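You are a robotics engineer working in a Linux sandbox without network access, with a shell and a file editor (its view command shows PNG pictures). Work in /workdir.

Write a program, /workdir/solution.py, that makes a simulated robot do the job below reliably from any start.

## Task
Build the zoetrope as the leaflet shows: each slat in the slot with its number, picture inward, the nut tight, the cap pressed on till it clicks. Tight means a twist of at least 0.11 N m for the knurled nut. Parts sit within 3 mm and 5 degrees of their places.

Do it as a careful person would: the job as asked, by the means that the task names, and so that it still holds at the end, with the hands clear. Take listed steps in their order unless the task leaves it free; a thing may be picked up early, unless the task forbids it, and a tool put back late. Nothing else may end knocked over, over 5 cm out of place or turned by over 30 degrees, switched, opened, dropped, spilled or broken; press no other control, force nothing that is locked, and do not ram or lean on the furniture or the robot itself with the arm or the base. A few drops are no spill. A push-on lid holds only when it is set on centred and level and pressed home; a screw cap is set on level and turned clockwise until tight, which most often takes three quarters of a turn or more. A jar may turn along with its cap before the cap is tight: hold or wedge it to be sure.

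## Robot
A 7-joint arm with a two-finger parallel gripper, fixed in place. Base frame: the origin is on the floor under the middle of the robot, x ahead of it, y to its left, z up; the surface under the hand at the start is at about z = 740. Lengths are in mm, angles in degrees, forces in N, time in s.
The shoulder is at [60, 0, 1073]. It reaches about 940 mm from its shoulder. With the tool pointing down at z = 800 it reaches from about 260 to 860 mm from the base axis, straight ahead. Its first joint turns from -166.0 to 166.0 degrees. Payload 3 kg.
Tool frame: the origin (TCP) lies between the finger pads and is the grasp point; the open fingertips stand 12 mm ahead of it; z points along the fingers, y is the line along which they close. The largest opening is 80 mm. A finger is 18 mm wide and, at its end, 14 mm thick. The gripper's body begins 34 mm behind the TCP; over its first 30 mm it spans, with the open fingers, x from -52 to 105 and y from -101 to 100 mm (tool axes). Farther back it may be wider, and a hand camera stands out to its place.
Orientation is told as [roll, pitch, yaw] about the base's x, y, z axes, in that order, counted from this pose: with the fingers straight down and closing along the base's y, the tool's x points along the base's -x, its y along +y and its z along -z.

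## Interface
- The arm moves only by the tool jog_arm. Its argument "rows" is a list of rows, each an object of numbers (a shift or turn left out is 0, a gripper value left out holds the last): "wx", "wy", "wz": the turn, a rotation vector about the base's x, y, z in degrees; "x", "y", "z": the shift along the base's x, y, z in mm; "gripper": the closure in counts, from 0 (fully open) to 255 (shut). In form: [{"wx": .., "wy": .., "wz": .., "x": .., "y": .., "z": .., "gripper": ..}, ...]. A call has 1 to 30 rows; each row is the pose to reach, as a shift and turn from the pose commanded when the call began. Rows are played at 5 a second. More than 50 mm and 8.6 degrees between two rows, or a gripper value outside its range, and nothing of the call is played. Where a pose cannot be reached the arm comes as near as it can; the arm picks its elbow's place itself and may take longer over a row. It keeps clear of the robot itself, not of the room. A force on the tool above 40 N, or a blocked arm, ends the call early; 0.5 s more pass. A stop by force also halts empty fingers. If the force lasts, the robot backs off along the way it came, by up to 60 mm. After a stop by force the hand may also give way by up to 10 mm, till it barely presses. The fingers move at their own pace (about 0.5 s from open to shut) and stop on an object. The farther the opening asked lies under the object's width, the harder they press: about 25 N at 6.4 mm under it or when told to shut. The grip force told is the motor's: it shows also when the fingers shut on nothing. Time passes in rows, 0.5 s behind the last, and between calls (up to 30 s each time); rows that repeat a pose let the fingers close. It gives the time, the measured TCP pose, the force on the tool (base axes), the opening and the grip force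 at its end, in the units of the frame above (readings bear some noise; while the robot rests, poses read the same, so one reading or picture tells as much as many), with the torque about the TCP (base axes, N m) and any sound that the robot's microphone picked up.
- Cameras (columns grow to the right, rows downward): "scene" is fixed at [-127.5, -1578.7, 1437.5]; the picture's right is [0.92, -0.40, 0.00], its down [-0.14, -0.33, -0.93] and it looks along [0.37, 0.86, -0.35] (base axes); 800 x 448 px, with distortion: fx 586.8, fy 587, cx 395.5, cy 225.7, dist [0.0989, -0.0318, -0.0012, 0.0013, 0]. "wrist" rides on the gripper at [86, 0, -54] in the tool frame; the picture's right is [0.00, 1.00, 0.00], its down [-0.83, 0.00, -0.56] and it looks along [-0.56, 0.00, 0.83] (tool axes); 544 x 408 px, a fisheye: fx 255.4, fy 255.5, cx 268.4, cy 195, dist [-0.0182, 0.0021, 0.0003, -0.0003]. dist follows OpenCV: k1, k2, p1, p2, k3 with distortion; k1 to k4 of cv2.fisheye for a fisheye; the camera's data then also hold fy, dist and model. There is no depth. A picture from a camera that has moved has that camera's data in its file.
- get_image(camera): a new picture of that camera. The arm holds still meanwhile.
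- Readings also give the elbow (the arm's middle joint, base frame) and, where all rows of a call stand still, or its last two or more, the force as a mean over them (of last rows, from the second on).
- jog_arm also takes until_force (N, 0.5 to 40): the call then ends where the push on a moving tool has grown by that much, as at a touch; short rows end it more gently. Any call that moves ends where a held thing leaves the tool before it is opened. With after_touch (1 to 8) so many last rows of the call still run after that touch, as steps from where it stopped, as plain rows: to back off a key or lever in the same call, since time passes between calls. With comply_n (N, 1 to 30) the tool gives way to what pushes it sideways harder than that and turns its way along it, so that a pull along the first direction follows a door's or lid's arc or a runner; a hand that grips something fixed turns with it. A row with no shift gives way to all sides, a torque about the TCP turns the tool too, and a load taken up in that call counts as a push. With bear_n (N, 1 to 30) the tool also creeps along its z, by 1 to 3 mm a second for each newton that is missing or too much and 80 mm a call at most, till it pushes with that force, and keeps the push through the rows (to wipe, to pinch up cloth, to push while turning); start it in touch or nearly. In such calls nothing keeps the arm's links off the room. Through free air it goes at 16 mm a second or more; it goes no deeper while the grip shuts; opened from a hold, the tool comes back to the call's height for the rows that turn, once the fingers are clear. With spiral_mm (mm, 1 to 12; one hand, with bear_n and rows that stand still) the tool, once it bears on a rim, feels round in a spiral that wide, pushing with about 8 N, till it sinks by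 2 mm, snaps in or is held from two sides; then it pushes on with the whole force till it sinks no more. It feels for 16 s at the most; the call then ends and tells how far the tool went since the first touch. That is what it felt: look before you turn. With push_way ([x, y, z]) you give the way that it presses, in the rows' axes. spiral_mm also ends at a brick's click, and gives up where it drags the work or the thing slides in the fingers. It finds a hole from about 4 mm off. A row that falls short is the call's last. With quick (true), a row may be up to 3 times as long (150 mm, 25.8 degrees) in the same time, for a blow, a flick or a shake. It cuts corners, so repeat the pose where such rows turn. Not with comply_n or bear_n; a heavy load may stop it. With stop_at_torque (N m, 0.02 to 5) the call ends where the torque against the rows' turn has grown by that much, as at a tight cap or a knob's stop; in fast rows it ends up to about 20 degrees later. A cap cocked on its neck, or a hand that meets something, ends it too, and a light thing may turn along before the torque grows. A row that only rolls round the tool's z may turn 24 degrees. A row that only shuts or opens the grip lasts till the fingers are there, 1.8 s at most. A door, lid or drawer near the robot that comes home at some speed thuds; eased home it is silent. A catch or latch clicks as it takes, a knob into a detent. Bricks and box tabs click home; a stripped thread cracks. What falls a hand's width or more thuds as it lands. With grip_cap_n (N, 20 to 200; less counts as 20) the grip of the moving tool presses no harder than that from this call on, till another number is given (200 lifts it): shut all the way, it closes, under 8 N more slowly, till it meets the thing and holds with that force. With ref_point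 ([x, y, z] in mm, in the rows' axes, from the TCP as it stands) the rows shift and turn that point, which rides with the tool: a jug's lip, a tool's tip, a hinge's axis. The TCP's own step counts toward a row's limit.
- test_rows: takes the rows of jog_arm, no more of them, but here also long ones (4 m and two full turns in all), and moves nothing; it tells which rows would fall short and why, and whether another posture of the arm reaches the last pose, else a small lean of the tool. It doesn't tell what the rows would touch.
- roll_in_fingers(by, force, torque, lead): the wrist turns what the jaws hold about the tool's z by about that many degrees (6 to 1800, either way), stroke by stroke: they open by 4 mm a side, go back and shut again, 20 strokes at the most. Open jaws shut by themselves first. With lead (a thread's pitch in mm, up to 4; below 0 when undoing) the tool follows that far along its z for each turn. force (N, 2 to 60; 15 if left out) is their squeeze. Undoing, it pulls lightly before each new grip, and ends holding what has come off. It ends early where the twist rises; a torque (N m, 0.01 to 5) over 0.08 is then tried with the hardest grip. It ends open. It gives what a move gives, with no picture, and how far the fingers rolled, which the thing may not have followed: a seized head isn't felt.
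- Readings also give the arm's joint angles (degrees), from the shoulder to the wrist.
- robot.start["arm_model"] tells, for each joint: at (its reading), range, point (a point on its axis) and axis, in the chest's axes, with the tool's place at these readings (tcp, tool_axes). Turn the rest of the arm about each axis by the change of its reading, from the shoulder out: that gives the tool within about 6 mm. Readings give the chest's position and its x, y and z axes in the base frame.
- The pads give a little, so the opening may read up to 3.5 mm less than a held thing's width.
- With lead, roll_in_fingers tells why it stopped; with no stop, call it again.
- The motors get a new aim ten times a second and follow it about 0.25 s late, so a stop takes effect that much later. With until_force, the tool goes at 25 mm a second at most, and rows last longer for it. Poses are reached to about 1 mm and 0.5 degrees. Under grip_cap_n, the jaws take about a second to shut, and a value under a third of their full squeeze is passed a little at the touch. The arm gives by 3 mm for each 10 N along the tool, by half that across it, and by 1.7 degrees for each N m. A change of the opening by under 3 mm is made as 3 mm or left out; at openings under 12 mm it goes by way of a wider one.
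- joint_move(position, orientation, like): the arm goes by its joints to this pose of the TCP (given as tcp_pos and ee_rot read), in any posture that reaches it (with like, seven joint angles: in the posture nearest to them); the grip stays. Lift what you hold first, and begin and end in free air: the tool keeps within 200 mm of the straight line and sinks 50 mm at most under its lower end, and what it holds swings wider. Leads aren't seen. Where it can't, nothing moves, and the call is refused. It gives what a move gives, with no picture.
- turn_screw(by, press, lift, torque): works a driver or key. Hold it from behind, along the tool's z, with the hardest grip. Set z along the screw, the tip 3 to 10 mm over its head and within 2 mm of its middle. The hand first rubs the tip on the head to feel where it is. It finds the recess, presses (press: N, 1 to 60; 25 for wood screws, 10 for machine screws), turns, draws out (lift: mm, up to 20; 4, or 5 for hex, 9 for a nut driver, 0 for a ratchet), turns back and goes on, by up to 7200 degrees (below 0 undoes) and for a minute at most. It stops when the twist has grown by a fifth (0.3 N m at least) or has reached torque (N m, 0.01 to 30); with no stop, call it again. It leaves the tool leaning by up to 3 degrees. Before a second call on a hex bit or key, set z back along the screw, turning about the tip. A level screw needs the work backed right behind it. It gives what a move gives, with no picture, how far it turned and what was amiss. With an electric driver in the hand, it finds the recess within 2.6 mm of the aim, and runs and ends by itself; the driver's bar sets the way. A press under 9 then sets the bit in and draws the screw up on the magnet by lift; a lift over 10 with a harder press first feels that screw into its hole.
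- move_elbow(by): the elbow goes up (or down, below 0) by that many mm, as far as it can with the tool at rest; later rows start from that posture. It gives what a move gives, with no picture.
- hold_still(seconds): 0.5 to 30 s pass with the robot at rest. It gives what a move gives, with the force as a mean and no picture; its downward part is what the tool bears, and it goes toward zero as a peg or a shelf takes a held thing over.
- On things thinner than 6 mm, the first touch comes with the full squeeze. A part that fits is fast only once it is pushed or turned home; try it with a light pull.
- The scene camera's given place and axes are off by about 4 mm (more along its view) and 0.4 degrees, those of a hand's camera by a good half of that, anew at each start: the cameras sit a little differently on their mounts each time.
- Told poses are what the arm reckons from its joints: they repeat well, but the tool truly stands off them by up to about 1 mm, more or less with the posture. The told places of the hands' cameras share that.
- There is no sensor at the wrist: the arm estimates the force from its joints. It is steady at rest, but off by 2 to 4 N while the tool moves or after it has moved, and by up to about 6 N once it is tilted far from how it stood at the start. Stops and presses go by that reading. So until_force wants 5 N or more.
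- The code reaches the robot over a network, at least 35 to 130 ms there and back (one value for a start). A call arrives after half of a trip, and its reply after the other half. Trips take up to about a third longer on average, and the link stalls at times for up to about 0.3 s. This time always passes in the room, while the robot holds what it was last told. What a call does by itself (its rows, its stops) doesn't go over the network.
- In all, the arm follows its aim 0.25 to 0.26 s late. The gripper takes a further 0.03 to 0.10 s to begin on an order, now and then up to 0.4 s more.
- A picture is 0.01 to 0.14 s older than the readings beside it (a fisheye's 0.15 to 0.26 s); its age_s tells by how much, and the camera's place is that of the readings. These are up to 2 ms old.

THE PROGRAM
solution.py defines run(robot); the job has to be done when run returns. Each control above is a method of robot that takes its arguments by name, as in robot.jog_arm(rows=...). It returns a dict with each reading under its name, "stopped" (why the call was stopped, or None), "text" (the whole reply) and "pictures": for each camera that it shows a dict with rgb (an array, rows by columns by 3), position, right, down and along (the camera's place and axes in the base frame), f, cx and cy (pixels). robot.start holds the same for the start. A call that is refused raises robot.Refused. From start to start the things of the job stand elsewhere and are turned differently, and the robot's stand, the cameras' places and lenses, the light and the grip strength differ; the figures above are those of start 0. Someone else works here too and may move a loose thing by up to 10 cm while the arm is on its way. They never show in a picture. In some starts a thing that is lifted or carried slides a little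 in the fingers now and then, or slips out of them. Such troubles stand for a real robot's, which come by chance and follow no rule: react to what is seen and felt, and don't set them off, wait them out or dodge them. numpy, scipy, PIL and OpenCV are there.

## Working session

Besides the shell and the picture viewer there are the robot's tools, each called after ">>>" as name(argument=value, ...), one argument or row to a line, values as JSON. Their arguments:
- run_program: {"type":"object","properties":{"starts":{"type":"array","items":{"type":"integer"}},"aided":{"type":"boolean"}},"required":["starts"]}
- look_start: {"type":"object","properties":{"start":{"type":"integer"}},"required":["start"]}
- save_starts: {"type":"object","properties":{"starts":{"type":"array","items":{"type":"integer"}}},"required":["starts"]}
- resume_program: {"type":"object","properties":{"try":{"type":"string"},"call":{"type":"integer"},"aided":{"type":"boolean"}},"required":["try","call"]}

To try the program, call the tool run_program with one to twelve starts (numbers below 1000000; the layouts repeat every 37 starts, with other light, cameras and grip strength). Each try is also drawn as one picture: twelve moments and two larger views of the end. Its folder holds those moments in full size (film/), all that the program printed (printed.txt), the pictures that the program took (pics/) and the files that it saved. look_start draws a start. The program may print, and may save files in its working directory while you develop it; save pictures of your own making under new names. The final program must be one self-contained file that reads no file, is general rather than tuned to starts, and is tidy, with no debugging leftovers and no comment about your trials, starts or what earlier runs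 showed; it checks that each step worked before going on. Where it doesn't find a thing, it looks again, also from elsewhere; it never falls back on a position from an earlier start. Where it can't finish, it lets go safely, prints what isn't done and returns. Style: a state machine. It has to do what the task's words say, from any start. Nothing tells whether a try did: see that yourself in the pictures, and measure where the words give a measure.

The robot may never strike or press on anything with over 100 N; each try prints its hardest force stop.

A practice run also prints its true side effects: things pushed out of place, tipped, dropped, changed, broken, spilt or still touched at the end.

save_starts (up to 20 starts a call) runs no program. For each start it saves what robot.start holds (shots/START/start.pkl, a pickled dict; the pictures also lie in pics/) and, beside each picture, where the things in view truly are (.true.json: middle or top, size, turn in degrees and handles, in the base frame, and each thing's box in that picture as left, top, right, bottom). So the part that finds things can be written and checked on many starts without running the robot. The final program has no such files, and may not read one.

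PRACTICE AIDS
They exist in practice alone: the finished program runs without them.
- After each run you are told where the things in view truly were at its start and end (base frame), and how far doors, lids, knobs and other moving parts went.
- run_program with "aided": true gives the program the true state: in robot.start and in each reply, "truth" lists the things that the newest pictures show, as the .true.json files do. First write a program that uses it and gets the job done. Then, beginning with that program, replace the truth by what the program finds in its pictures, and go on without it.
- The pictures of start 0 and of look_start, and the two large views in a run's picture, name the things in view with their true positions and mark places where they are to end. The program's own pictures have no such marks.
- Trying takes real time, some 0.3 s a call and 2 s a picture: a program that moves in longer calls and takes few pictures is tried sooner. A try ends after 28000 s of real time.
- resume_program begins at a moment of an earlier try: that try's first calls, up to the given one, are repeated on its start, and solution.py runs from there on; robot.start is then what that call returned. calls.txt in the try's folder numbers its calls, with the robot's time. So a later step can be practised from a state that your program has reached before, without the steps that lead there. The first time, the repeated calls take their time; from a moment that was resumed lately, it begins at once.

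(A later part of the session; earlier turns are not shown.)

>>> run_program(
  starts=[136,137,138,139,140,141,142,143,144,145,146,147],
  aided=true,
)

```text
start 136: the program ran to its end; ended at 1201 s after 765 calls; force stops 0; side effects: none; picture: runs/054_start136/film.png
truly, at the start (base frame, mm): iron foot middle [271.0, 264.0, 809.0], turned 26.0 degrees; wooden column middle [-59.0, 651.0, 758.0], turned -131.0 degrees; thrust bearing middle [80.0, 669.0, 745.0], turned 165.0 degrees; slotted drum disk middle [176.0, 498.0, 757.0], turned 133.0 degrees; nylon collar middle [552.0, 22.0, 744.0], turned -52.0 degrees; picture slat middle [510.0, 403.0, 794.0], turned -50.0 degrees; picture slat middle [201.0, 703.0, 794.0], turned -39.0 degrees; picture slat middle [577.0, 324.0, 794.0], turned -50.0 degrees; picture slat middle [281.0, 637.0, 794.0], turned -39.0 degrees; picture slat middle [362.0, 572.0, 794.0], turned -39.0 degrees; picture slat middle [644.0, 244.0, 794.0], turned -50.0 degrees; picture slat middle [160.0, 736.0, 794.0], turned -39.0 degrees; picture slat middle [543.0, 364.0, 794.0], turned -50.0 degrees; picture slat middle [321.0, 605.0, 794.0], turned -39.0 degrees; picture slat middle [610.0, 284.0, 794.0], turned -50.0 degrees; picture slat middle [241.0, 670.0, 794.0], turned -39.0 degrees
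truly, at the end (base frame, mm): iron foot middle [271.0, 264.0, 809.0], turned 25.0 degrees; slotted drum disk middle [271.0, 264.0, 825.0], turned 75.0 degrees; nylon collar middle [271.0, 264.0, 846.0], turned 8.0 degrees; picture slat middle [186.0, 287.0, 862.0], turned 75.0 degrees; picture slat middle [209.0, 326.0, 862.0], turned 45.0 degrees; picture slat middle [249.0, 349.0, 862.0], turned 15.0 degrees; picture slat middle [294.0, 349.0, 862.0], turned -15.0 degrees; picture slat middle [334.0, 326.0, 862.0], turned -45.0 degrees; picture slat middle [356.0, 286.0, 862.0], turned -75.0 degrees; picture slat middle [356.0, 241.0, 862.0], turned -105.0 degrees; picture slat middle [294.0, 179.0, 862.0], turned -165.0 degrees; picture slat middle [247.0, 179.0, 862.0], turned 165.0 degrees; picture slat middle [209.0, 202.0, 862.0], turned 135.0 degrees; picture slat middle [186.0, 241.0, 862.0], turned 104.0 degrees; rim hoop middle [271.0, 264.0, 907.0], turned -44.0 degrees; knurled nut middle [271.0, 264.0, 859.0], turned 65.0 degrees

start 137: the program ran to its end; ended at 1159 s after 677 calls; force stops 0; side effects: none; picture: runs/054_start137/film.png
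truly, at the start (base frame, mm): iron foot middle [388.0, 279.0, 809.0], turned -177.0 degrees; wooden column middle [79.0, 555.0, 758.0], turned -131.0 degrees; thrust bearing middle [-5.0, 532.0, 745.0], turned -145.0 degrees; slotted drum disk middle [187.0, 428.0, 757.0], turned 35.0 degrees; nylon collar middle [648.0, 153.0, 744.0], turned 33.0 degrees; picture slat middle [679.0, 231.0, 794.0], turned -39.0 degrees; picture slat middle [246.0, 639.0, 794.0], turned -47.0 degrees; picture slat middle [760.0, 165.0, 794.0], turned -39.0 degrees; picture slat middle [316.0, 563.0, 794.0], turned -47.0 degrees; picture slat middle [387.0, 487.0, 794.0], turned -47.0 degrees; picture slat middle [840.0, 99.0, 794.0], turned -39.0 degrees; picture slat middle [210.0, 678.0, 794.0], turned -47.0 degrees; picture slat middle [720.0, 198.0, 794.0], turned -39.0 degrees; picture slat middle [351.0, 525.0, 794.0], turned -47.0 degrees; picture slat middle [800.0, 132.0, 794.0], turned -39.0 degrees; picture slat middle [281.0, 601.0, 794.0], turned -47.0 degrees
truly, at the end (base frame, mm): iron foot middle [387.0, 279.0, 809.0], turned -178.0 degrees; slotted drum disk middle [387.0, 279.0, 825.0], turned 28.0 degrees; nylon collar middle [387.0, 279.0, 846.0], turned 60.0 degrees; picture slat middle [346.0, 357.0, 862.0], turned 28.0 degrees; picture slat middle [391.0, 367.0, 862.0], turned -2.0 degrees; picture slat middle [434.0, 353.0, 862.0], turned -32.0 degrees; picture slat middle [464.0, 320.0, 862.0], turned -62.0 degrees; picture slat middle [475.0, 276.0, 862.0], turned -92.0 degrees; picture slat middle [461.0, 232.0, 862.0], turned -123.0 degrees; picture slat middle [428.0, 201.0, 862.0], turned -153.0 degrees; picture slat middle [383.0, 191.0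, 862.0], turned 178.0 degrees; picture slat middle [340.0, 204.0, 862.0], turned 148.0 degrees; picture slat middle [309.0, 238.0, 862.0], turned 118.0 degrees; picture slat middle [299.0, 283.0, 862.0], turned 88.0 degrees; picture slat middle [312.0, 326.0, 862.0], turned 58.0 degrees; rim hoop middle [387.0, 278.0, 907.0], turned 37.0 degrees

start 138: the program ran to its end; ended at 1266 s after 780 calls; force stops 0; side effects: none; picture: runs/054_start138/film.png
truly, at the start (base frame, mm): iron foot middle [335.0, 355.0, 809.0], turned -147.0 degrees; wooden column middle [21.0, 637.0, 758.0], turned -109.0 degrees; thrust bearing middle [387.0, 791.0, 745.0], turned -50.0 degrees; slotted drum disk middle [216.0, 524.0, 757.0], turned -48.0 degrees; nylon collar middle [685.0, 77.0, 744.0], turned 88.0 degrees; picture slat middle [589.0, 320.0, 794.0], turned -40.0 degrees; picture slat middle [212.0, 742.0, 794.0], turned -45.0 degrees; picture slat middle [668.0, 253.0, 794.0], turned -40.0 degrees; picture slat middle [285.0, 668.0, 794.0], turned -45.0 degrees; picture slat middle [359.0, 595.0, 794.0], turned -45.0 degrees; picture slat middle [748.0, 186.0, 794.0], turned -40.0 degrees; picture slat middle [175.0, 779.0, 794.0], turned -45.0 degrees; picture slat middle [628.0, 286.0, 794.0], turned -40.0 degrees; picture slat middle [322.0, 632.0, 794.0], turned -45.0 degrees; picture slat middle [708.0, 219.0, 794.0], turned -40.0 degrees; picture slat middle [248.0, 705.0, 794.0], turned -45.0 degrees
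truly, at the end (base frame, mm): iron foot middle [334.0, 355.0, 809.0], turned -148.0 degrees; slotted drum disk middle [334.0, 355.0, 825.0], turned -47.0 degrees; nylon collar middle [334.0, 355.0, 846.0], turned -19.0 degrees; picture slat middle [398.0, 415.0, 862.0], turned -47.0 degrees; picture slat middle [419.0, 375.0, 862.0], turned -77.0 degrees; picture slat middle [418.0, 330.0, 862.0], turned -107.0 degrees; picture slat middle [394.0, 291.0, 862.0], turned -137.0 degrees; picture slat middle [354.0, 269.0, 862.0], turned -167.0 degrees; picture slat middle [309.0, 271.0, 862.0], turned 164.0 degrees; picture slat middle [270.0, 294.0, 862.0], turned 133.0 degrees; picture slat middle [248.0, 335.0, 862.0], turned 103.0 degrees; picture slat middle [250.0, 380.0, 862.0], turned 73.0 degrees; picture slat middle [273.0, 419.0, 862.0], turned 43.0 degrees; picture slat middle [313.0, 440.0, 862.0], turned 13.0 degrees; picture slat middle [359.0, 439.0, 862.0], turned -17.0 degrees; rim hoop middle [334.0, 354.0, 907.0], turned 50.0 degrees

start 139: the program ran to its end; ended at 1707 s after 1027 calls; force stops 0; side effects: none; picture: runs/054_start139/film.png
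truly, at the start (base frame, mm): iron foot middle [400.0, -101.0, 809.0], turned -98.0 degrees; wooden column middle [401.0, 309.0, 758.0], turned 88.0 degrees; thrust bearing middle [466.0, 378.0, 745.0], turned -17.0 degrees; slotted drum disk middle [383.0, 141.0, 757.0], turned -94.0 degrees; nylon collar middle [387.0, -473.0, 744.0], turned -149.0 degrees; picture slat middle [610.0, -274.0, 794.0], turned -93.0 degrees; picture slat middle [549.0, 299.0, 794.0], turned -84.0 degrees; picture slat middle [604.0, -378.0, 794.0], turned -93.0 degrees; picture slat middle [561.0, 195.0, 794.0], turned -84.0 degrees; picture slat middle [572.0, 92.0, 794.0], turned -84.0 degrees; picture slat middle [598.0, -482.0, 794.0], turned -93.0 degrees; picture slat middle [543.0, 350.0, 794.0], turned -84.0 degrees; picture slat middle [607.0, -326.0, 794.0], turned -93.0 degrees; picture slat middle [566.0, 144.0, 794.0], turned -84.0 degrees; picture slat middle [601.0, -430.0, 794.0], turned -93.0 degrees; picture slat middle [555.0, 247.0, 794.0], turned -84.0 degrees
truly, at the end (base frame, mm): iron foot middle [400.0, -100.0, 809.0], turned -99.0 degrees; slotted drum disk middle [401.0, -100.0, 825.0], turned 18.0 degrees; nylon collar middle [401.0, -100.0, 846.0], turned 92.0 degrees; picture slat middle [373.0, -17.0, 862.0], turned 18.0 degrees; picture slat middle [418.0, -14.0, 862.0], turned -12.0 degrees; picture slat middle [459.0, -34.0, 862.0], turned -42.0 degrees; picture slat middle [487.0, -71.0, 862.0], turned -72.0 degrees; picture slat middle [487.0, -118.0, 862.0], turned -102.0 degrees; picture slat middle [467.0, -159.0, 862.0], turned -132.0 degrees; picture slat middle [428.0, -184.0, 862.0], turned -161.0 degrees; picture slat middle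 [384.0, -183.0, 862.0], turned 168.0 degrees; picture slat middle [342.0, -166.0, 862.0], turned 139.0 degrees; picture slat middle [318.0, -128.0, 862.0], turned 108.0 degrees; picture slat middle [317.0, -84.0, 862.0], turned 78.0 degrees; picture slat middle [335.0, -42.0, 862.0], turned 49.0 degrees; rim hoop middle [431.0, -306.0, 747.0], turned -95.0 degrees

start 140: the program ran to its end; ended at 630 s after 335 calls; force stops 0; side effects: none; picture: runs/054_start140/film.png
truly, at the start (base frame, mm): iron foot middle [351.0, 417.0, 809.0], turned 51.0 degrees; wooden column middle [309.0, 832.0, 758.0], turned 145.0 degrees; thrust bearing middle [205.0, 375.0, 745.0], turned 126.0 degrees; slotted drum disk middle [196.0, 592.0, 757.0], turned 133.0 degrees; nylon collar middle [733.0, 51.0, 744.0], turned 51.0 degrees; picture slat middle [696.0, 365.0, 794.0], turned -51.0 degrees; picture slat middle [256.0, 755.0, 794.0], turned -47.0 degrees; picture slat middle [761.0, 284.0, 794.0], turned -51.0 degrees; picture slat middle [327.0, 679.0, 794.0], turned -47.0 degrees; picture slat middle [398.0, 604.0, 794.0], turned -47.0 degrees; picture slat middle [827.0, 204.0, 794.0], turned -51.0 degrees; picture slat middle [220.0, 793.0, 794.0], turned -47.0 degrees; picture slat middle [728.0, 325.0, 794.0], turned -51.0 degrees; picture slat middle [362.0, 641.0, 794.0], turned -47.0 degrees; picture slat middle [794.0, 244.0, 794.0], turned -51.0 degrees; picture slat middle [291.0, 717.0, 794.0], turned -47.0 degrees
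truly, at the end (base frame, mm): iron foot middle [351.0, 417.0, 809.0], turned 51.0 degrees; slotted drum disk middle [351.0, 417.0, 825.0], turned 135.0 degrees; picture slat middle [290.0, 355.0, 862.0], turned 135.0 degrees; picture slat middle [244.0, 830.0, 742.0], turned 61.0 degrees; picture slat middle [761.0, 284.0, 794.0], turned -51.0 degrees; picture slat middle [312.0, 671.0, 794.0], turned -47.0 degrees; picture slat middle [382.0, 593.0, 794.0], turned -47.0 degrees; picture slat middle [827.0, 204.0, 794.0], turned -51.0 degrees; picture slat middle [204.0, 783.0, 794.0], turned -47.0 degrees; picture slat middle [728.0, 325.0, 794.0], turned -51.0 degrees; picture slat middle [348.0, 633.0, 794.0], turned -47.0 degrees; picture slat middle [794.0, 244.0, 794.0], turned -51.0 degrees; picture slat middle [277.0, 708.0, 794.0], turned -47.0 degrees; picture slat middle [663.0, 406.0, 794.0], turned -51.0 degrees; rim hoop middle [582.0, 130.0, 747.0], turned -127.0 degrees; slat holder middle [295.0, 689.0, 749.0], turned -47.0 degrees

start 141: the program ran to its end; ended at 1147 s after 689 calls; force stops 0; side effects: none; picture: runs/054_start141/film.png
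truly, at the start (base frame, mm): iron foot middle [365.0, 269.0, 809.0], turned -33.0 degrees; wooden column middle [109.0, 574.0, 758.0], turned -135.0 degrees; slotted drum disk middle [191.0, 433.0, 757.0], turned -45.0 degrees; picture slat middle [659.0, 244.0, 794.0], turned -49.0 degrees; picture slat middle [269.0, 595.0, 794.0], turned -46.0 degrees; picture slat middle [727.0, 165.0, 794.0], turned -49.0 degrees; picture slat middle [341.0, 520.0, 794.0], turned -46.0 degrees; picture slat middle [413.0, 445.0, 794.0], turned -46.0 degrees; picture slat middle [795.0, 87.0, 794.0], turned -49.0 degrees; picture slat middle [233.0, 632.0, 794.0], turned -46.0 degrees; picture slat middle [693.0, 205.0, 794.0], turned -49.0 degrees; picture slat middle [377.0, 482.0, 794.0], turned -46.0 degrees; picture slat middle [761.0, 126.0, 794.0], turned -49.0 degrees; picture slat middle [305.0, 557.0, 794.0], turned -46.0 degrees; picture slat middle [625.0, 283.0, 794.0], turned -49.0 degrees; rim hoop middle [542.0, 86.0, 747.0], turned -23.0 degrees
truly, at the end (base frame, mm): iron foot middle [365.0, 269.0, 809.0], turned -35.0 degrees; wooden column middle [365.0, 269.0, 780.0], turned -29.0 degrees; slotted drum disk middle [365.0, 269.0, 825.0], turned -48.0 degrees; nylon collar middle [365.0, 269.0, 846.0], turned -112.0 degrees; picture slat middle [430.0, 328.0, 862.0], turned -48.0 degrees; picture slat middle [451.0, 288.0, 862.0], turned -78.0 degrees; picture slat middle [448.0, 242.0, 862.0], turned -108.0 degrees; picture slat middle [383.0, 183.0, 862.0], turned -168.0 degrees; picture slat middle [338.0, 185.0, 862.0], turned 162.0 degrees; picture slat middle [300.0, 210.0, 862.0], turned 132.0 degrees; picture slat middle [279.0, 251.0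, 862.0], turned 102.0 degrees; picture slat middle [281.0, 296.0, 862.0], turned 72.0 degrees; picture slat middle [306.0, 335.0, 862.0], turned 42.0 degrees; picture slat middle [347.0, 355.0, 862.0], turned 12.0 degrees; picture slat middle [392.0, 353.0, 862.0], turned -18.0 degrees; rim hoop middle [365.0, 269.0, 907.0], turned -23.0 degrees

start 142: the program ran to its end; ended at 1155 s after 691 calls; force stops 0; side effects: none; picture: runs/054_start142/film.png
truly, at the start (base frame, mm): iron foot middle [405.0, 267.0, 809.0], turned 23.0 degrees; wooden column middle [86.0, 539.0, 758.0], turned -79.0 degrees; slotted drum disk middle [190.0, 401.0, 757.0], turned -45.0 degrees; nylon collar middle [675.0, -35.0, 744.0], turned -55.0 degrees; picture slat middle [688.0, 241.0, 794.0], turned -51.0 degrees; picture slat middle [198.0, 628.0, 794.0], turned -33.0 degrees; picture slat middle [753.0, 160.0, 794.0], turned -51.0 degrees; picture slat middle [285.0, 570.0, 794.0], turned -33.0 degrees; picture slat middle [371.0, 513.0, 794.0], turned -33.0 degrees; picture slat middle [819.0, 80.0, 794.0], turned -51.0 degrees; picture slat middle [155.0, 656.0, 794.0], turned -33.0 degrees; picture slat middle [720.0, 201.0, 794.0], turned -51.0 degrees; picture slat middle [328.0, 542.0, 794.0], turned -33.0 degrees; picture slat middle [786.0, 120.0, 794.0], turned -51.0 degrees; picture slat middle [241.0, 599.0, 794.0], turned -33.0 degrees; picture slat middle [655.0, 281.0, 794.0], turned -51.0 degrees
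truly, at the end (base frame, mm): iron foot middle [405.0, 267.0, 809.0], turned 22.0 degrees; slotted drum disk middle [405.0, 267.0, 825.0], turned -47.0 degrees; nylon collar middle [405.0, 267.0, 846.0], turned -57.0 degrees; picture slat middle [469.0, 327.0, 862.0], turned -47.0 degrees; picture slat middle [490.0, 286.0, 862.0], turned -77.0 degrees; picture slat middle [488.0, 240.0, 862.0], turned -107.0 degrees; picture slat middle [378.0, 183.0, 862.0], turned 163.0 degrees; picture slat middle [340.0, 207.0, 862.0], turned 133.0 degrees; picture slat middle [319.0, 248.0, 862.0], turned 103.0 degrees; picture slat middle [321.0, 293.0, 862.0], turned 73.0 degrees; picture slat middle [345.0, 332.0, 862.0], turned 42.0 degrees; picture slat middle [385.0, 352.0, 862.0], turned 13.0 degrees; picture slat middle [431.0, 351.0, 862.0], turned -17.0 degrees; rim hoop middle [404.0, 267.0, 907.0], turned -36.0 degrees; knurled nut middle [405.0, 267.0, 859.0], turned -38.0 degrees; spindle cap middle [405.0, 267.0, 877.0], turned -48.0 degrees

start 143: the program ran to its end; ended at 1079 s after 670 calls; force stops 0; side effects: none; picture: runs/054_start143/film.png
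truly, at the start (base frame, mm): iron foot middle [527.0, 321.0, 809.0], turned -19.0 degrees; wooden column middle [258.0, 705.0, 758.0], turned 174.0 degrees; thrust bearing middle [156.0, 625.0, 745.0], turned -157.0 degrees; slotted drum disk middle [326.0, 512.0, 757.0], turned 135.0 degrees; nylon collar middle [684.0, -57.0, 744.0], turned 149.0 degrees; picture slat middle [782.0, 247.0, 794.0], turned -49.0 degrees; picture slat middle [411.0, 645.0, 794.0], turned -47.0 degrees; picture slat middle [849.0, 168.0, 794.0], turned -49.0 degrees; picture slat middle [482.0, 569.0, 794.0], turned -47.0 degrees; picture slat middle [553.0, 493.0, 794.0], turned -47.0 degrees; picture slat middle [917.0, 89.0, 794.0], turned -49.0 degrees; picture slat middle [376.0, 683.0, 794.0], turned -47.0 degrees; picture slat middle [815.0, 207.0, 794.0], turned -49.0 degrees; picture slat middle [517.0, 531.0, 794.0], turned -47.0 degrees; picture slat middle [883.0, 128.0, 794.0], turned -49.0 degrees; picture slat middle [447.0, 607.0, 794.0], turned -47.0 degrees
truly, at the end (base frame, mm): iron foot middle [527.0, 320.0, 809.0], turned -20.0 degrees; wooden column middle [527.0, 321.0, 780.0], turned -83.0 degrees; slotted drum disk middle [527.0, 320.0, 825.0], turned 132.0 degrees; nylon collar middle [528.0, 320.0, 846.0], turned 148.0 degrees; picture slat middle [462.0, 261.0, 862.0], turned 132.0 degrees; picture slat middle [442.0, 302.0, 862.0], turned 102.0 degrees; picture slat middle [444.0, 348.0, 862.0], turned 72.0 degrees; picture slat middle [469.0, 386.0, 862.0], turned 42.0 degrees; picture slat middle [509.0, 406.0, 862.0], turned 12.0 degrees; picture slat middle [555.0, 404.0, 862.0], turned -18.0 degrees; picture slat middle [593.0, 379.0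, 862.0], turned -48.0 degrees; picture slat middle [613.0, 339.0, 862.0], turned -78.0 degrees; picture slat middle [611.0, 293.0, 862.0], turned -108.0 degrees; picture slat middle [586.0, 255.0, 862.0], turned -138.0 degrees; picture slat middle [546.0, 234.0, 862.0], turned -168.0 degrees; picture slat middle [500.0, 237.0, 862.0], turned 162.0 degrees

start 144: the program ran to its end; ended at 1205 s after 744 calls; force stops 0; side effects: none; picture: runs/054_start144/film.png
truly, at the start (base frame, mm): iron foot middle [358.0, 325.0, 809.0], turned 54.0 degrees; wooden column middle [12.0, 665.0, 758.0], turned 66.0 degrees; thrust bearing middle [363.0, 757.0, 745.0], turned -106.0 degrees; slotted drum disk middle [217.0, 504.0, 757.0], turned -36.0 degrees; nylon collar middle [569.0, 36.0, 744.0], turned 133.0 degrees; picture slat middle [619.0, 365.0, 794.0], turned -49.0 degrees; picture slat middle [249.0, 707.0, 794.0], turned -44.0 degrees; picture slat middle [688.0, 287.0, 794.0], turned -49.0 degrees; picture slat middle [323.0, 634.0, 794.0], turned -44.0 degrees; picture slat middle [397.0, 561.0, 794.0], turned -44.0 degrees; picture slat middle [757.0, 209.0, 794.0], turned -49.0 degrees; picture slat middle [211.0, 743.0, 794.0], turned -44.0 degrees; picture slat middle [654.0, 326.0, 794.0], turned -49.0 degrees; picture slat middle [360.0, 597.0, 794.0], turned -44.0 degrees; picture slat middle [722.0, 248.0, 794.0], turned -49.0 degrees; picture slat middle [286.0, 670.0, 794.0], turned -44.0 degrees
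truly, at the end (base frame, mm): iron foot middle [358.0, 326.0, 809.0], turned 50.0 degrees; slotted drum disk middle [358.0, 326.0, 825.0], turned -36.0 degrees; nylon collar middle [358.0, 326.0, 846.0], turned 127.0 degrees; picture slat middle [409.0, 397.0, 862.0], turned -36.0 degrees; picture slat middle [438.0, 362.0, 862.0], turned -66.0 degrees; picture slat middle [445.0, 317.0, 862.0], turned -96.0 degrees; picture slat middle [348.0, 238.0, 862.0], turned 174.0 degrees; picture slat middle [306.0, 255.0, 862.0], turned 144.0 degrees; picture slat middle [277.0, 290.0, 862.0], turned 114.0 degrees; picture slat middle [270.0, 335.0, 862.0], turned 84.0 degrees; picture slat middle [287.0, 378.0, 862.0], turned 54.0 degrees; picture slat middle [322.0, 406.0, 862.0], turned 24.0 degrees; picture slat middle [367.0, 413.0, 862.0], turned -6.0 degrees; rim hoop middle [357.0, 326.0, 907.0], turned 147.0 degrees; knurled nut middle [358.0, 326.0, 859.0], turned -37.0 degrees; spindle cap middle [358.0, 326.0, 877.0], turned 171.0 degrees

start 145: the program ran to its end; ended at 1223 s after 761 calls; force stops 0; side effects: none; picture: runs/054_start145/film.png
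truly, at the start (base frame, mm): iron foot middle [424.0, 433.0, 809.0], turned -99.0 degrees; wooden column middle [100.0, 624.0, 758.0], turned 134.0 degrees; slotted drum disk middle [197.0, 515.0, 757.0], turned -50.0 degrees; nylon collar middle [302.0, 327.0, 744.0], turned 85.0 degrees; picture slat middle [619.0, 315.0, 794.0], turned -43.0 degrees; picture slat middle [213.0, 727.0, 794.0], turned -45.0 degrees; picture slat middle [696.0, 244.0, 794.0], turned -43.0 degrees; picture slat middle [287.0, 653.0, 794.0], turned -45.0 degrees; picture slat middle [360.0, 580.0, 794.0], turned -45.0 degrees; picture slat middle [773.0, 174.0, 794.0], turned -43.0 degrees; picture slat middle [176.0, 764.0, 794.0], turned -45.0 degrees; picture slat middle [658.0, 279.0, 794.0], turned -43.0 degrees; picture slat middle [324.0, 617.0, 794.0], turned -45.0 degrees; picture slat middle [734.0, 209.0, 794.0], turned -43.0 degrees; picture slat middle [250.0, 690.0, 794.0], turned -45.0 degrees; picture slat middle [581.0, 350.0, 794.0], turned -43.0 degrees
truly, at the end (base frame, mm): iron foot middle [424.0, 432.0, 809.0], turned -104.0 degrees; slotted drum disk middle [424.0, 432.0, 825.0], turned -49.0 degrees; nylon collar middle [424.0, 432.0, 846.0], turned 122.0 degrees; picture slat middle [491.0, 489.0, 862.0], turned -49.0 degrees; picture slat middle [510.0, 449.0, 862.0], turned -79.0 degrees; picture slat middle [507.0, 404.0, 862.0], turned -109.0 degrees; picture slat middle [441.0, 346.0, 862.0], turned -169.0 degrees; picture slat middle [395.0, 349.0, 862.0], turned 161.0 degrees; picture slat middle [357.0, 375.0, 862.0], turned 131.0 degrees; picture slat middle [338.0, 416.0, 862.0], turned 101.0 degrees; picture slat middle [341.0, 461.0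, 862.0], turned 71.0 degrees; picture slat middle [366.0, 499.0, 862.0], turned 40.0 degrees; picture slat middle [407.0, 519.0, 862.0], turned 11.0 degrees; picture slat middle [453.0, 516.0, 862.0], turned -19.0 degrees; rim hoop middle [423.0, 432.0, 907.0], turned -36.0 degrees; knurled nut middle [424.0, 432.0, 859.0], turned 175.0 degrees

start 146: the program ran to its end; ended at 1231 s after 756 calls; force stops 0; side effects: none; picture: runs/054_start146/film.png
truly, at the start (base frame, mm): iron foot middle [521.0, 319.0, 809.0], turned -162.0 degrees; wooden column middle [265.0, 725.0, 758.0], turned -136.0 degrees; slotted drum disk middle [319.0, 468.0, 757.0], turned -43.0 degrees; nylon collar middle [768.0, -95.0, 744.0], turned 5.0 degrees; picture slat middle [718.0, 337.0, 794.0], turned -43.0 degrees; picture slat middle [386.0, 677.0, 794.0], turned -55.0 degrees; picture slat middle [795.0, 267.0, 794.0], turned -43.0 degrees; picture slat middle [445.0, 591.0, 794.0], turned -55.0 degrees; picture slat middle [505.0, 506.0, 794.0], turned -55.0 degrees; picture slat middle [871.0, 196.0, 794.0], turned -43.0 degrees; picture slat middle [357.0, 720.0, 794.0], turned -55.0 degrees; picture slat middle [756.0, 302.0, 794.0], turned -43.0 degrees; picture slat middle [475.0, 549.0, 794.0], turned -55.0 degrees; picture slat middle [833.0, 231.0, 794.0], turned -43.0 degrees; picture slat middle [416.0, 634.0, 794.0], turned -55.0 degrees; picture slat middle [680.0, 372.0, 794.0], turned -43.0 degrees
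truly, at the end (base frame, mm): iron foot middle [520.0, 317.0, 809.0], turned -166.0 degrees; slotted drum disk middle [520.0, 317.0, 825.0], turned -5.0 degrees; nylon collar middle [520.0, 317.0, 846.0], turned -166.0 degrees; picture slat middle [528.0, 405.0, 862.0], turned -6.0 degrees; picture slat middle [571.0, 389.0, 862.0], turned -35.0 degrees; picture slat middle [600.0, 354.0, 862.0], turned -66.0 degrees; picture slat middle [608.0, 309.0, 862.0], turned -95.0 degrees; picture slat middle [591.0, 266.0, 862.0], turned -126.0 degrees; picture slat middle [511.0, 230.0, 862.0], turned 175.0 degrees; picture slat middle [469.0, 246.0, 862.0], turned 145.0 degrees; picture slat middle [440.0, 280.0, 862.0], turned 115.0 degrees; picture slat middle [432.0, 326.0, 862.0], turned 85.0 degrees; picture slat middle [448.0, 368.0, 862.0], turned 54.0 degrees; picture slat middle [483.0, 397.0, 862.0], turned 24.0 degrees; rim hoop middle [521.0, 319.0, 907.0], turned 39.0 degrees; knurled nut middle [520.0, 317.0, 859.0], turned -40.0 degrees

start 147: the program ran to its end; ended at 1485 s after 877 calls; force stops 0; side effects: none; picture: runs/054_start147/film.png
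truly, at the start (base frame, mm): iron foot middle [289.0, -294.0, 809.0], turned -41.0 degrees; wooden column middle [668.0, -54.0, 758.0], turned -54.0 degrees; slotted drum disk middle [418.0, -95.0, 757.0], turned -134.0 degrees; picture slat middle [268.0, -579.0, 794.0], turned -140.0 degrees; picture slat middle [594.0, -177.0, 794.0], turned -130.0 degrees; picture slat middle [189.0, -647.0, 794.0], turned -140.0 degrees; picture slat middle [528.0, -256.0, 794.0], turned -130.0 degrees; picture slat middle [461.0, -336.0, 794.0], turned -130.0 degrees; picture slat middle [110.0, -714.0, 794.0], turned -140.0 degrees; picture slat middle [628.0, -137.0, 794.0], turned -130.0 degrees; picture slat middle [228.0, -613.0, 794.0], turned -140.0 degrees; picture slat middle [494.0, -296.0, 794.0], turned -130.0 degrees; picture slat middle [149.0, -681.0, 794.0], turned -140.0 degrees; picture slat middle [561.0, -216.0, 794.0], turned -130.0 degrees; picture slat middle [307.0, -546.0, 794.0], turned -140.0 degrees; rim hoop middle [118.0, -471.0, 747.0], turned -45.0 degrees
truly, at the end (base frame, mm): iron foot middle [288.0, -293.0, 809.0], turned -43.0 degrees; slotted drum disk middle [288.0, -293.0, 825.0], turned -121.0 degrees; nylon collar middle [288.0, -293.0, 846.0], turned 171.0 degrees; picture slat middle [364.0, -338.0, 862.0], turned -121.0 degrees; picture slat middle [330.0, -370.0, 862.0], turned -151.0 degrees; picture slat middle [286.0, -381.0, 862.0], turned 179.0 degrees; picture slat middle [201.0, -291.0, 862.0], turned 89.0 degrees; picture slat middle [213.0, -247.0, 862.0], turned 59.0 degrees; picture slat middle [246.0, -215.0, 862.0], turned 29.0 degrees; picture slat middle [290.0, -204.0, 862.0], turned -1.0 degrees; picture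 slat middle [334.0, -218.0, 862.0], turned -31.0 degrees; picture slat middle [366.0, -250.0, 862.0], turned -61.0 degrees; picture slat middle [376.0, -295.0, 862.0], turned -91.0 degrees; rim hoop middle [288.0, -292.0, 907.0], turned -45.0 degrees; knurled nut middle [288.0, -293.0, 859.0], turned 26.0 degrees; spindle cap middle [288.0, -293.0, 877.0], turned 178.0 degrees
```

```bash
cd /workdir; for s in 136 137 138 139 140 141 142 143 144 145 146 147; do echo "== $s: $(grep -c TROUBLE runs/054_start$s/log.txt) troubles; $(tail -3 runs/054_start$s/log.txt | tr '\n' '|' | cut -c1-260)"; done; cat dev/lg.sh
```

```text
== 136: 1 troubles;    leans [-0.5 -0.8 -0.2 -0.1 -0.1  0.  -0.2 -0.5 -0.2 -0.6 -0.8 -0.8] p 93|   hoop [-0.4  0.2  0.2] tilt 0.2 share 0.85|END calls 765 done 19|
== 137: 0 troubles;    leans [-0.5 -0.5 -0.2 -0.2 -0.5 -0.5 -0.5 -0.5 -0.2 -0.5 -0.8 -0.8] p 90|   hoop [-0.2 -0.3 -0. ] tilt 0.0 share 0.94|END calls 677 done 19|
== 138: 4 troubles;    leans [-0.4 -0.8 -0.7 -0.7 -0.8 -0.9 -0.5 -0.8 -1.  -0.8 -1.  -0.4] p 107|   hoop [ 0.1 -1.1  0. ] tilt 0.4 share 0.84|END calls 780 done 19|
== 139: 9 troubles; GIVE_UP slat 11 t=1701 p=164 c=1025|Stopped, as the slat 11 is not to be found. Not done: slat 11, hoop|END calls 1027 done 17|
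== 140: 3 troubles;    ! 335 jog_arm t=630 [242.2, 776.5, 984.5] 80.0  [] -0.3 reach|Stopped, as there is no way to take hold of the slat 2. Not done: slat 2, slat 3, slat 4, slat 5, slat 6, slat 7, slat 8, slat 9, slat 10, slat 11, slat 12, hoop|END calls 335 done 7|
== 141: 0 troubles;    leans [-0.1  0.  -0.5 -0.5 -0.2 -0.2 -0.4 -0.5 -0.5 -0.5 -0.8 -0.5] p 90|   hoop [ 0.5 -0.  -0.1] tilt 0.2 share 0.88|END calls 689 done 19|
== 142: 0 troubles;    leans [-0.1 -0.8 -0.8 -0.8 -0.5 -0.5 -0.4 -0.2 -0.8 -1.  -1.2 -1. ] p 89|   hoop [-0.8  0.2 -0.2] tilt 0.0 share 0.80|END calls 691 done 19|
== 143: 0 troubles;    leans [-0.4 -0.5 -0.5  0.   0.   0.2 -0.  -0.1  0.  -0.2 -0.5 -0.5] p 89|   hoop [ 0.8 -0.3  0.7] tilt 0.4 share 0.82|END calls 670 done 19|
== 144: 0 troubles;    leans [-0.1 -0.1 -0.2 -0.2 -0.2  0.   0.1 -0.1  0.  -0.8 -0.5 -0.5] p 94|   hoop [-0.7 -0.4  0.6] tilt 0.3 share 0.92|END calls 744 done 19|
== 145: 4 troubles;    leans [ 0.1  0.   0.   0.  -0.2 -0.1  0.1  0.  -0.2 -0.2 -0.5 -0.1] p 104|   hoop [-1.  -0.6  0.3] tilt 0.4 share 0.83|END calls 761 done 19|
== 146: 0 troubles;    leans [ 0.  -0.2  0.1 -0.2 -0.5 -0.5 -1.  -0.7 -0.5 -0.5 -0.8 -1. ] p 93|   hoop [0.6 1.  0.1] tilt 0.3 share 0.90|END calls 756 done 19|
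== 147: 4 troubles;    leans [ 0.4  0.1  0.2  0.  -1.   0.   0.2  0.1  0.2 -0.5 -0.5 -0.5] p 126|   hoop [-0.7  0.3  0.4] tilt 0.2 share 0.86|END calls 877 done 19|
#!/bin/bash
# short view of a run's logs
for d in /workdir/runs/$1_start${2:-*}; do echo "== $(basename $d)"; grep -v '^FETCH\|^SEAT_SLAT\|^THREAD\|^TIGHTEN\|^PRESS\|^SURVEY\|^STRAIGHTEN\|slow \|heard: snap\|rose to the torque\|sink 1[78]\.. of 24\|sink [678]\.. of 12\|^RECOVER\|^SEAT_HOOP\|^INSPECT\|   grip \|twist\|HAND\|leans' $d/log.txt | sed 's/; the commanded pose is now the measured one//' | uniq | cut -c1-${3:-170}; grep leans $d/log.txt | tail -1; done
```

```bash
cd /workdir; for s in 139 140 143; do echo "=== $s"; dev/lg.sh 054 $s 170 | grep -v 'down at'; done
```

```text
=== 139
== 054_start139
   ! 339 jog_arm t=638 [560.1, 195.4, 939.0] 0.0 stopped in row 4: the held thing left the tool [] 1.2 
  TROUBLE a move ended early: stopped in row 4: the held thing left the tool
SEARCH slat 4 t=643 p=51 c=342
   hunt p55 0.59 0.33 0.22 0.00 0.00 0.00 -0.04 [565. 184. 797.] tilt 24 true tilt 24 err [ 0.  0. -1.]
   hunt p59 0.68 0.67 0.66 0.66 [566. 184. 796.] tilt 23 true tilt 24 err [ 1.  0. -2.]
   confirm 0.68 [566. 184. 796.] tilt 23 true tilt 24 err [ 1.  0. -2.]
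   FOUND slat 4 None [566. 184. 796.] tilt 23 true tilt 24 err [ 1.  0. -2.]
   ! 461 jog_arm t=820 [537.0, 349.1, 867.0] 0.0 stopped in row 1: the held thing left the tool [] 1.6 
  TROUBLE a move ended early: stopped in row 1: the held thing left the tool
SEARCH slat 7 t=825 p=68 c=464
   hunt p72 0.61 0.48 0.21 0.08 0.08 0.05 0.00 [537. 349. 792.] tilt 0 true tilt 0 err [ 0.  0. -2.]
   hunt p76 0.63 0.63 0.63 0.62 [537. 349. 792.] tilt 0 true tilt 0 err [-0.  0. -2.]
   confirm 0.63 [537. 349. 792.] tilt 0 true tilt 0 err [-0.  0. -2.]
   FOUND slat 7 rack [532. 349. 794.] tilt 0 true tilt 0 err [-5. -0. -0.]
   ! 533 jog_arm t=929 [606.3, -326.2, 924.9] 0.0 stopped in row 3: the held thing left the tool [] -1.1 
  TROUBLE a move ended early: stopped in row 3: the held thing left the tool
SEARCH slat 8 t=934 p=80 c=536
   hunt p84 0.62 0.61 0.20 0.11 0.07 0.06 0.03 [ 608. -326.  793.] tilt 1 true tilt 0 err [ 1. -0. -1.]
   hunt p88 0.65 0.65 0.65 0.35 [ 608. -326.  793.] tilt 1 true tilt 0 err [ 1. -0. -1.]
   confirm 0.65 [ 608. -326.  793.] tilt 1 true tilt 0 err [ 1. -0. -1.]
   FOUND slat 8 rack [ 606. -327.  794.] tilt 0 true tilt 0 err [-1. -1. -0.]
   sink -1.8 of 5.5 [338.3 -37.  822.6] [-0.4, -2.5, 1.8]
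   sink -2.1 of 5.5 [335.1 -33.8 822.6] [-0.8, -0.9, 1.4]
   sink -2.1 of 5.5 [339.5 -35.8 822.6] [-0.7, -1.6, 0.3]
   sink -1.8 of 5.5 [337.  -38.3 822.6] [-1.5, -1.7, 3.2]
   sink -1.1 of 5.5 [339.3 -38.1 822.6] [-2.0, 0.0, 3.4]
   sink -1.6 of 5.5 [337.2 -36.  822.6] [-1.5, -2.0, 1.6]
  TROUBLE the slat 12 does not go in
   held [7.7 0.2 5.6] turn 3.6 [287. 146. 973.] tilt 13 true tilt 14 err [ 3.  2. -3.]
  TROUBLE the slat 11 is not where it was
SEARCH slat 11 t=1330 p=110 c=804
   hunt p114 0.42 0.42 0.31 0.31 0.28 0.28 0.24 [314. -82. 866.] tilt 2 true tilt 4 err [-3.  2.  4.]
   ! refused 822 joint_move it found no way there; nothing moved {'position': [281.0, -115.0, 1016.0], 'orientation': [0.0, 0.0, 12.0], 'like': [-27.0, -57.0, 0.0, 173.0,
   hunt p118 0.46 0.34 0.33 0.26 [314. -82. 868.] tilt 3 true tilt 4 err [-3.  2.  6.]
   confirm 0.46 [314. -82. 868.] tilt 3 true tilt 4 err [-3.  2.  6.]
   hunt p122 0.33 0.32 0.32 0.31 [369. -34. 811.] tilt 94 true tilt 0 err [ -4. -17. -51.]
   confirm 0.33 [369. -34. 811.] tilt 94 true tilt 0 err [ -4. -17. -51.]
   ! refused 856 joint_move it found no way there; nothing moved {'position': [248.0, -61.0, 1070.0], 'orientation': [0.0, 0.0, -18.0], 'like': [-18.0, -74.0, 0.0, 171.0,
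   ! refused 868 joint_move it found no way there; nothing moved {'position': [293.0, -149.0, 1070.0], 'orientation': [0.0, 0.0, 72.0], 'like': [-33.0, -52.0, -0.0, 162.0
   hunt p126 0.41 0.41 0.26 0.24 0.22 0.19 0.18 [315. -83. 863.] tilt 1 true tilt 4 err [-2.  1.  1.]
   ! refused 889 joint_move it found no way there; nothing moved {'position': [281.0, -116.0, 1013.0], 'orientation': [0.0, 0.0, 12.0], 'like': [-28.0, -57.0, 0.0, 173.0,
   hunt p130 0.44 0.33 0.29 0.28 [315. -84. 867.] tilt 3 true tilt 4 err [-2.  0.  5.]
   confirm 0.44 [315. -84. 867.] tilt 3 true tilt 4 err [-2.  0.  5.]
   ! refused 910 joint_move it found no way there; nothing moved {'position': [293.0, -122.0, 998.0], 'orientation': [0.0, 0.0, 10.0], 'like': [-28.0, -52.0, 0.0, 173.0, 
   hunt p134 0.31 0.31 0.29 0.23 [ 353. -114.  816.] tilt 98 true tilt 0 err [ 35.  14. -46.]
   confirm 0.31 [ 353. -114.  816.] tilt 98 true tilt 0 err [ 35.  14. -46.]
   hunt p141 0.40 0.40 0.27 0.26 0.25 0.24 0.23 [314. -83. 863.] tilt 1 true tilt 4 err [-3.  1.  1.]
   hunt p145 0.33 0.31 0.30 0.11 [ 431. -123.  796.] tilt 94 true tilt 0 err [-36.  36. -66.]
   confirm 0.33 [ 431. -123.  796.] tilt 94 true tilt 0 err [-36.  36. -66.]
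   hunt p149 0.26 0.24 0.18 0.17 [ 356. -116.  810.] tilt 84 true tilt 0 err [ 38.  12. -52.]
   confirm 0.26 [ 356. -116.  810.] tilt 84 true tilt 0 err [ 38.  12. -52.]
   hunt p156 0.40 0.40 0.30 0.26 0.26 0.23 0.20 [314. -83. 863.] tilt 1 true tilt 4 err [-3.  1.  1.]
   hunt p160 0.28 0.27 0.24 0.20 [ 468. -136.  813.] tilt 95 true tilt 0 err [  1.  23. -49.]
   confirm 0.28 [ 468. -136.  813.] tilt 95 true tilt 0 err [  1.  23. -49.]
   hunt p164 0.34 0.29 0.29 0.28 [ 360. -105.  848.] tilt 95 true tilt 0 err [ 42.  23. -14.]
   confirm 0.34 [ 360. -105.  848.] tilt 95 true tilt 0 err [ 42.  23. -14.]
  TROUBLE the slat 11 is not to be found
GIVE_UP slat 11 t=1701 p=164 c=1025
Stopped, as the slat 11 is not to be found. Not done: slat 11, hoop
END calls 1027 done 17
   leans [ 4.  -0.8  0.2  4.  -3.6 -3.5 -3.7 -4.   0.   3.2  3.5 -0.5] p 108
=== 140
== 054_start140
SHIFT_RACK column t=92 p=22 c=79
   ! 303 jog_arm t=579 [241.3, 746.7, 970.4] 0.0 stopped in row 5: the held thing left the tool [] -0.3 
  TROUBLE a move ended early: stopped in row 5: the held thing left the tool
SEARCH slat 2 t=583 p=46 c=306
   hunt p50 0.62 0.62 0.55 0.17 0.16 0.13 -0.38 [243. 831. 742.] tilt 91 true tilt 90 err [-1.  1.  0.]
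   hunt p54 0.66 0.66 0.66 0.66 [243. 830. 742.] tilt 91 true tilt 90 err [-1.  0.  0.]
   confirm 0.66 [243. 830. 742.] tilt 91 true tilt 90 err [-1.  0.  0.]
   FOUND slat 2 None [243. 830. 742.] tilt 90 true tilt 90 err [-1.  0.  0.]
DRAG slat 2 t=623 p=54 c=333
  TROUBLE there is no way to take hold of the slat 2
GIVE_UP slat 2 t=623 p=54 c=333
   ! 335 jog_arm t=630 [242.2, 776.5, 984.5] 80.0  [] -0.3 reach
Stopped, as there is no way to take hold of the slat 2. Not done: slat 2, slat 3, slat 4, slat 5, slat 6, slat 7, slat 8, slat 9, slat 10, slat 11, slat 12, hoop
END calls 335 done 7
=== 143
== 054_start143
SHIFT_RACK slat 6 t=494 p=41 c=243
   hoop [ 0.8 -0.3  0.7] tilt 0.4 share 0.82
END calls 670 done 19
   leans [-0.4 -0.5 -0.5  0.   0.   0.2 -0.  -0.1  0.  -0.2 -0.5 -0.5] p 89
```

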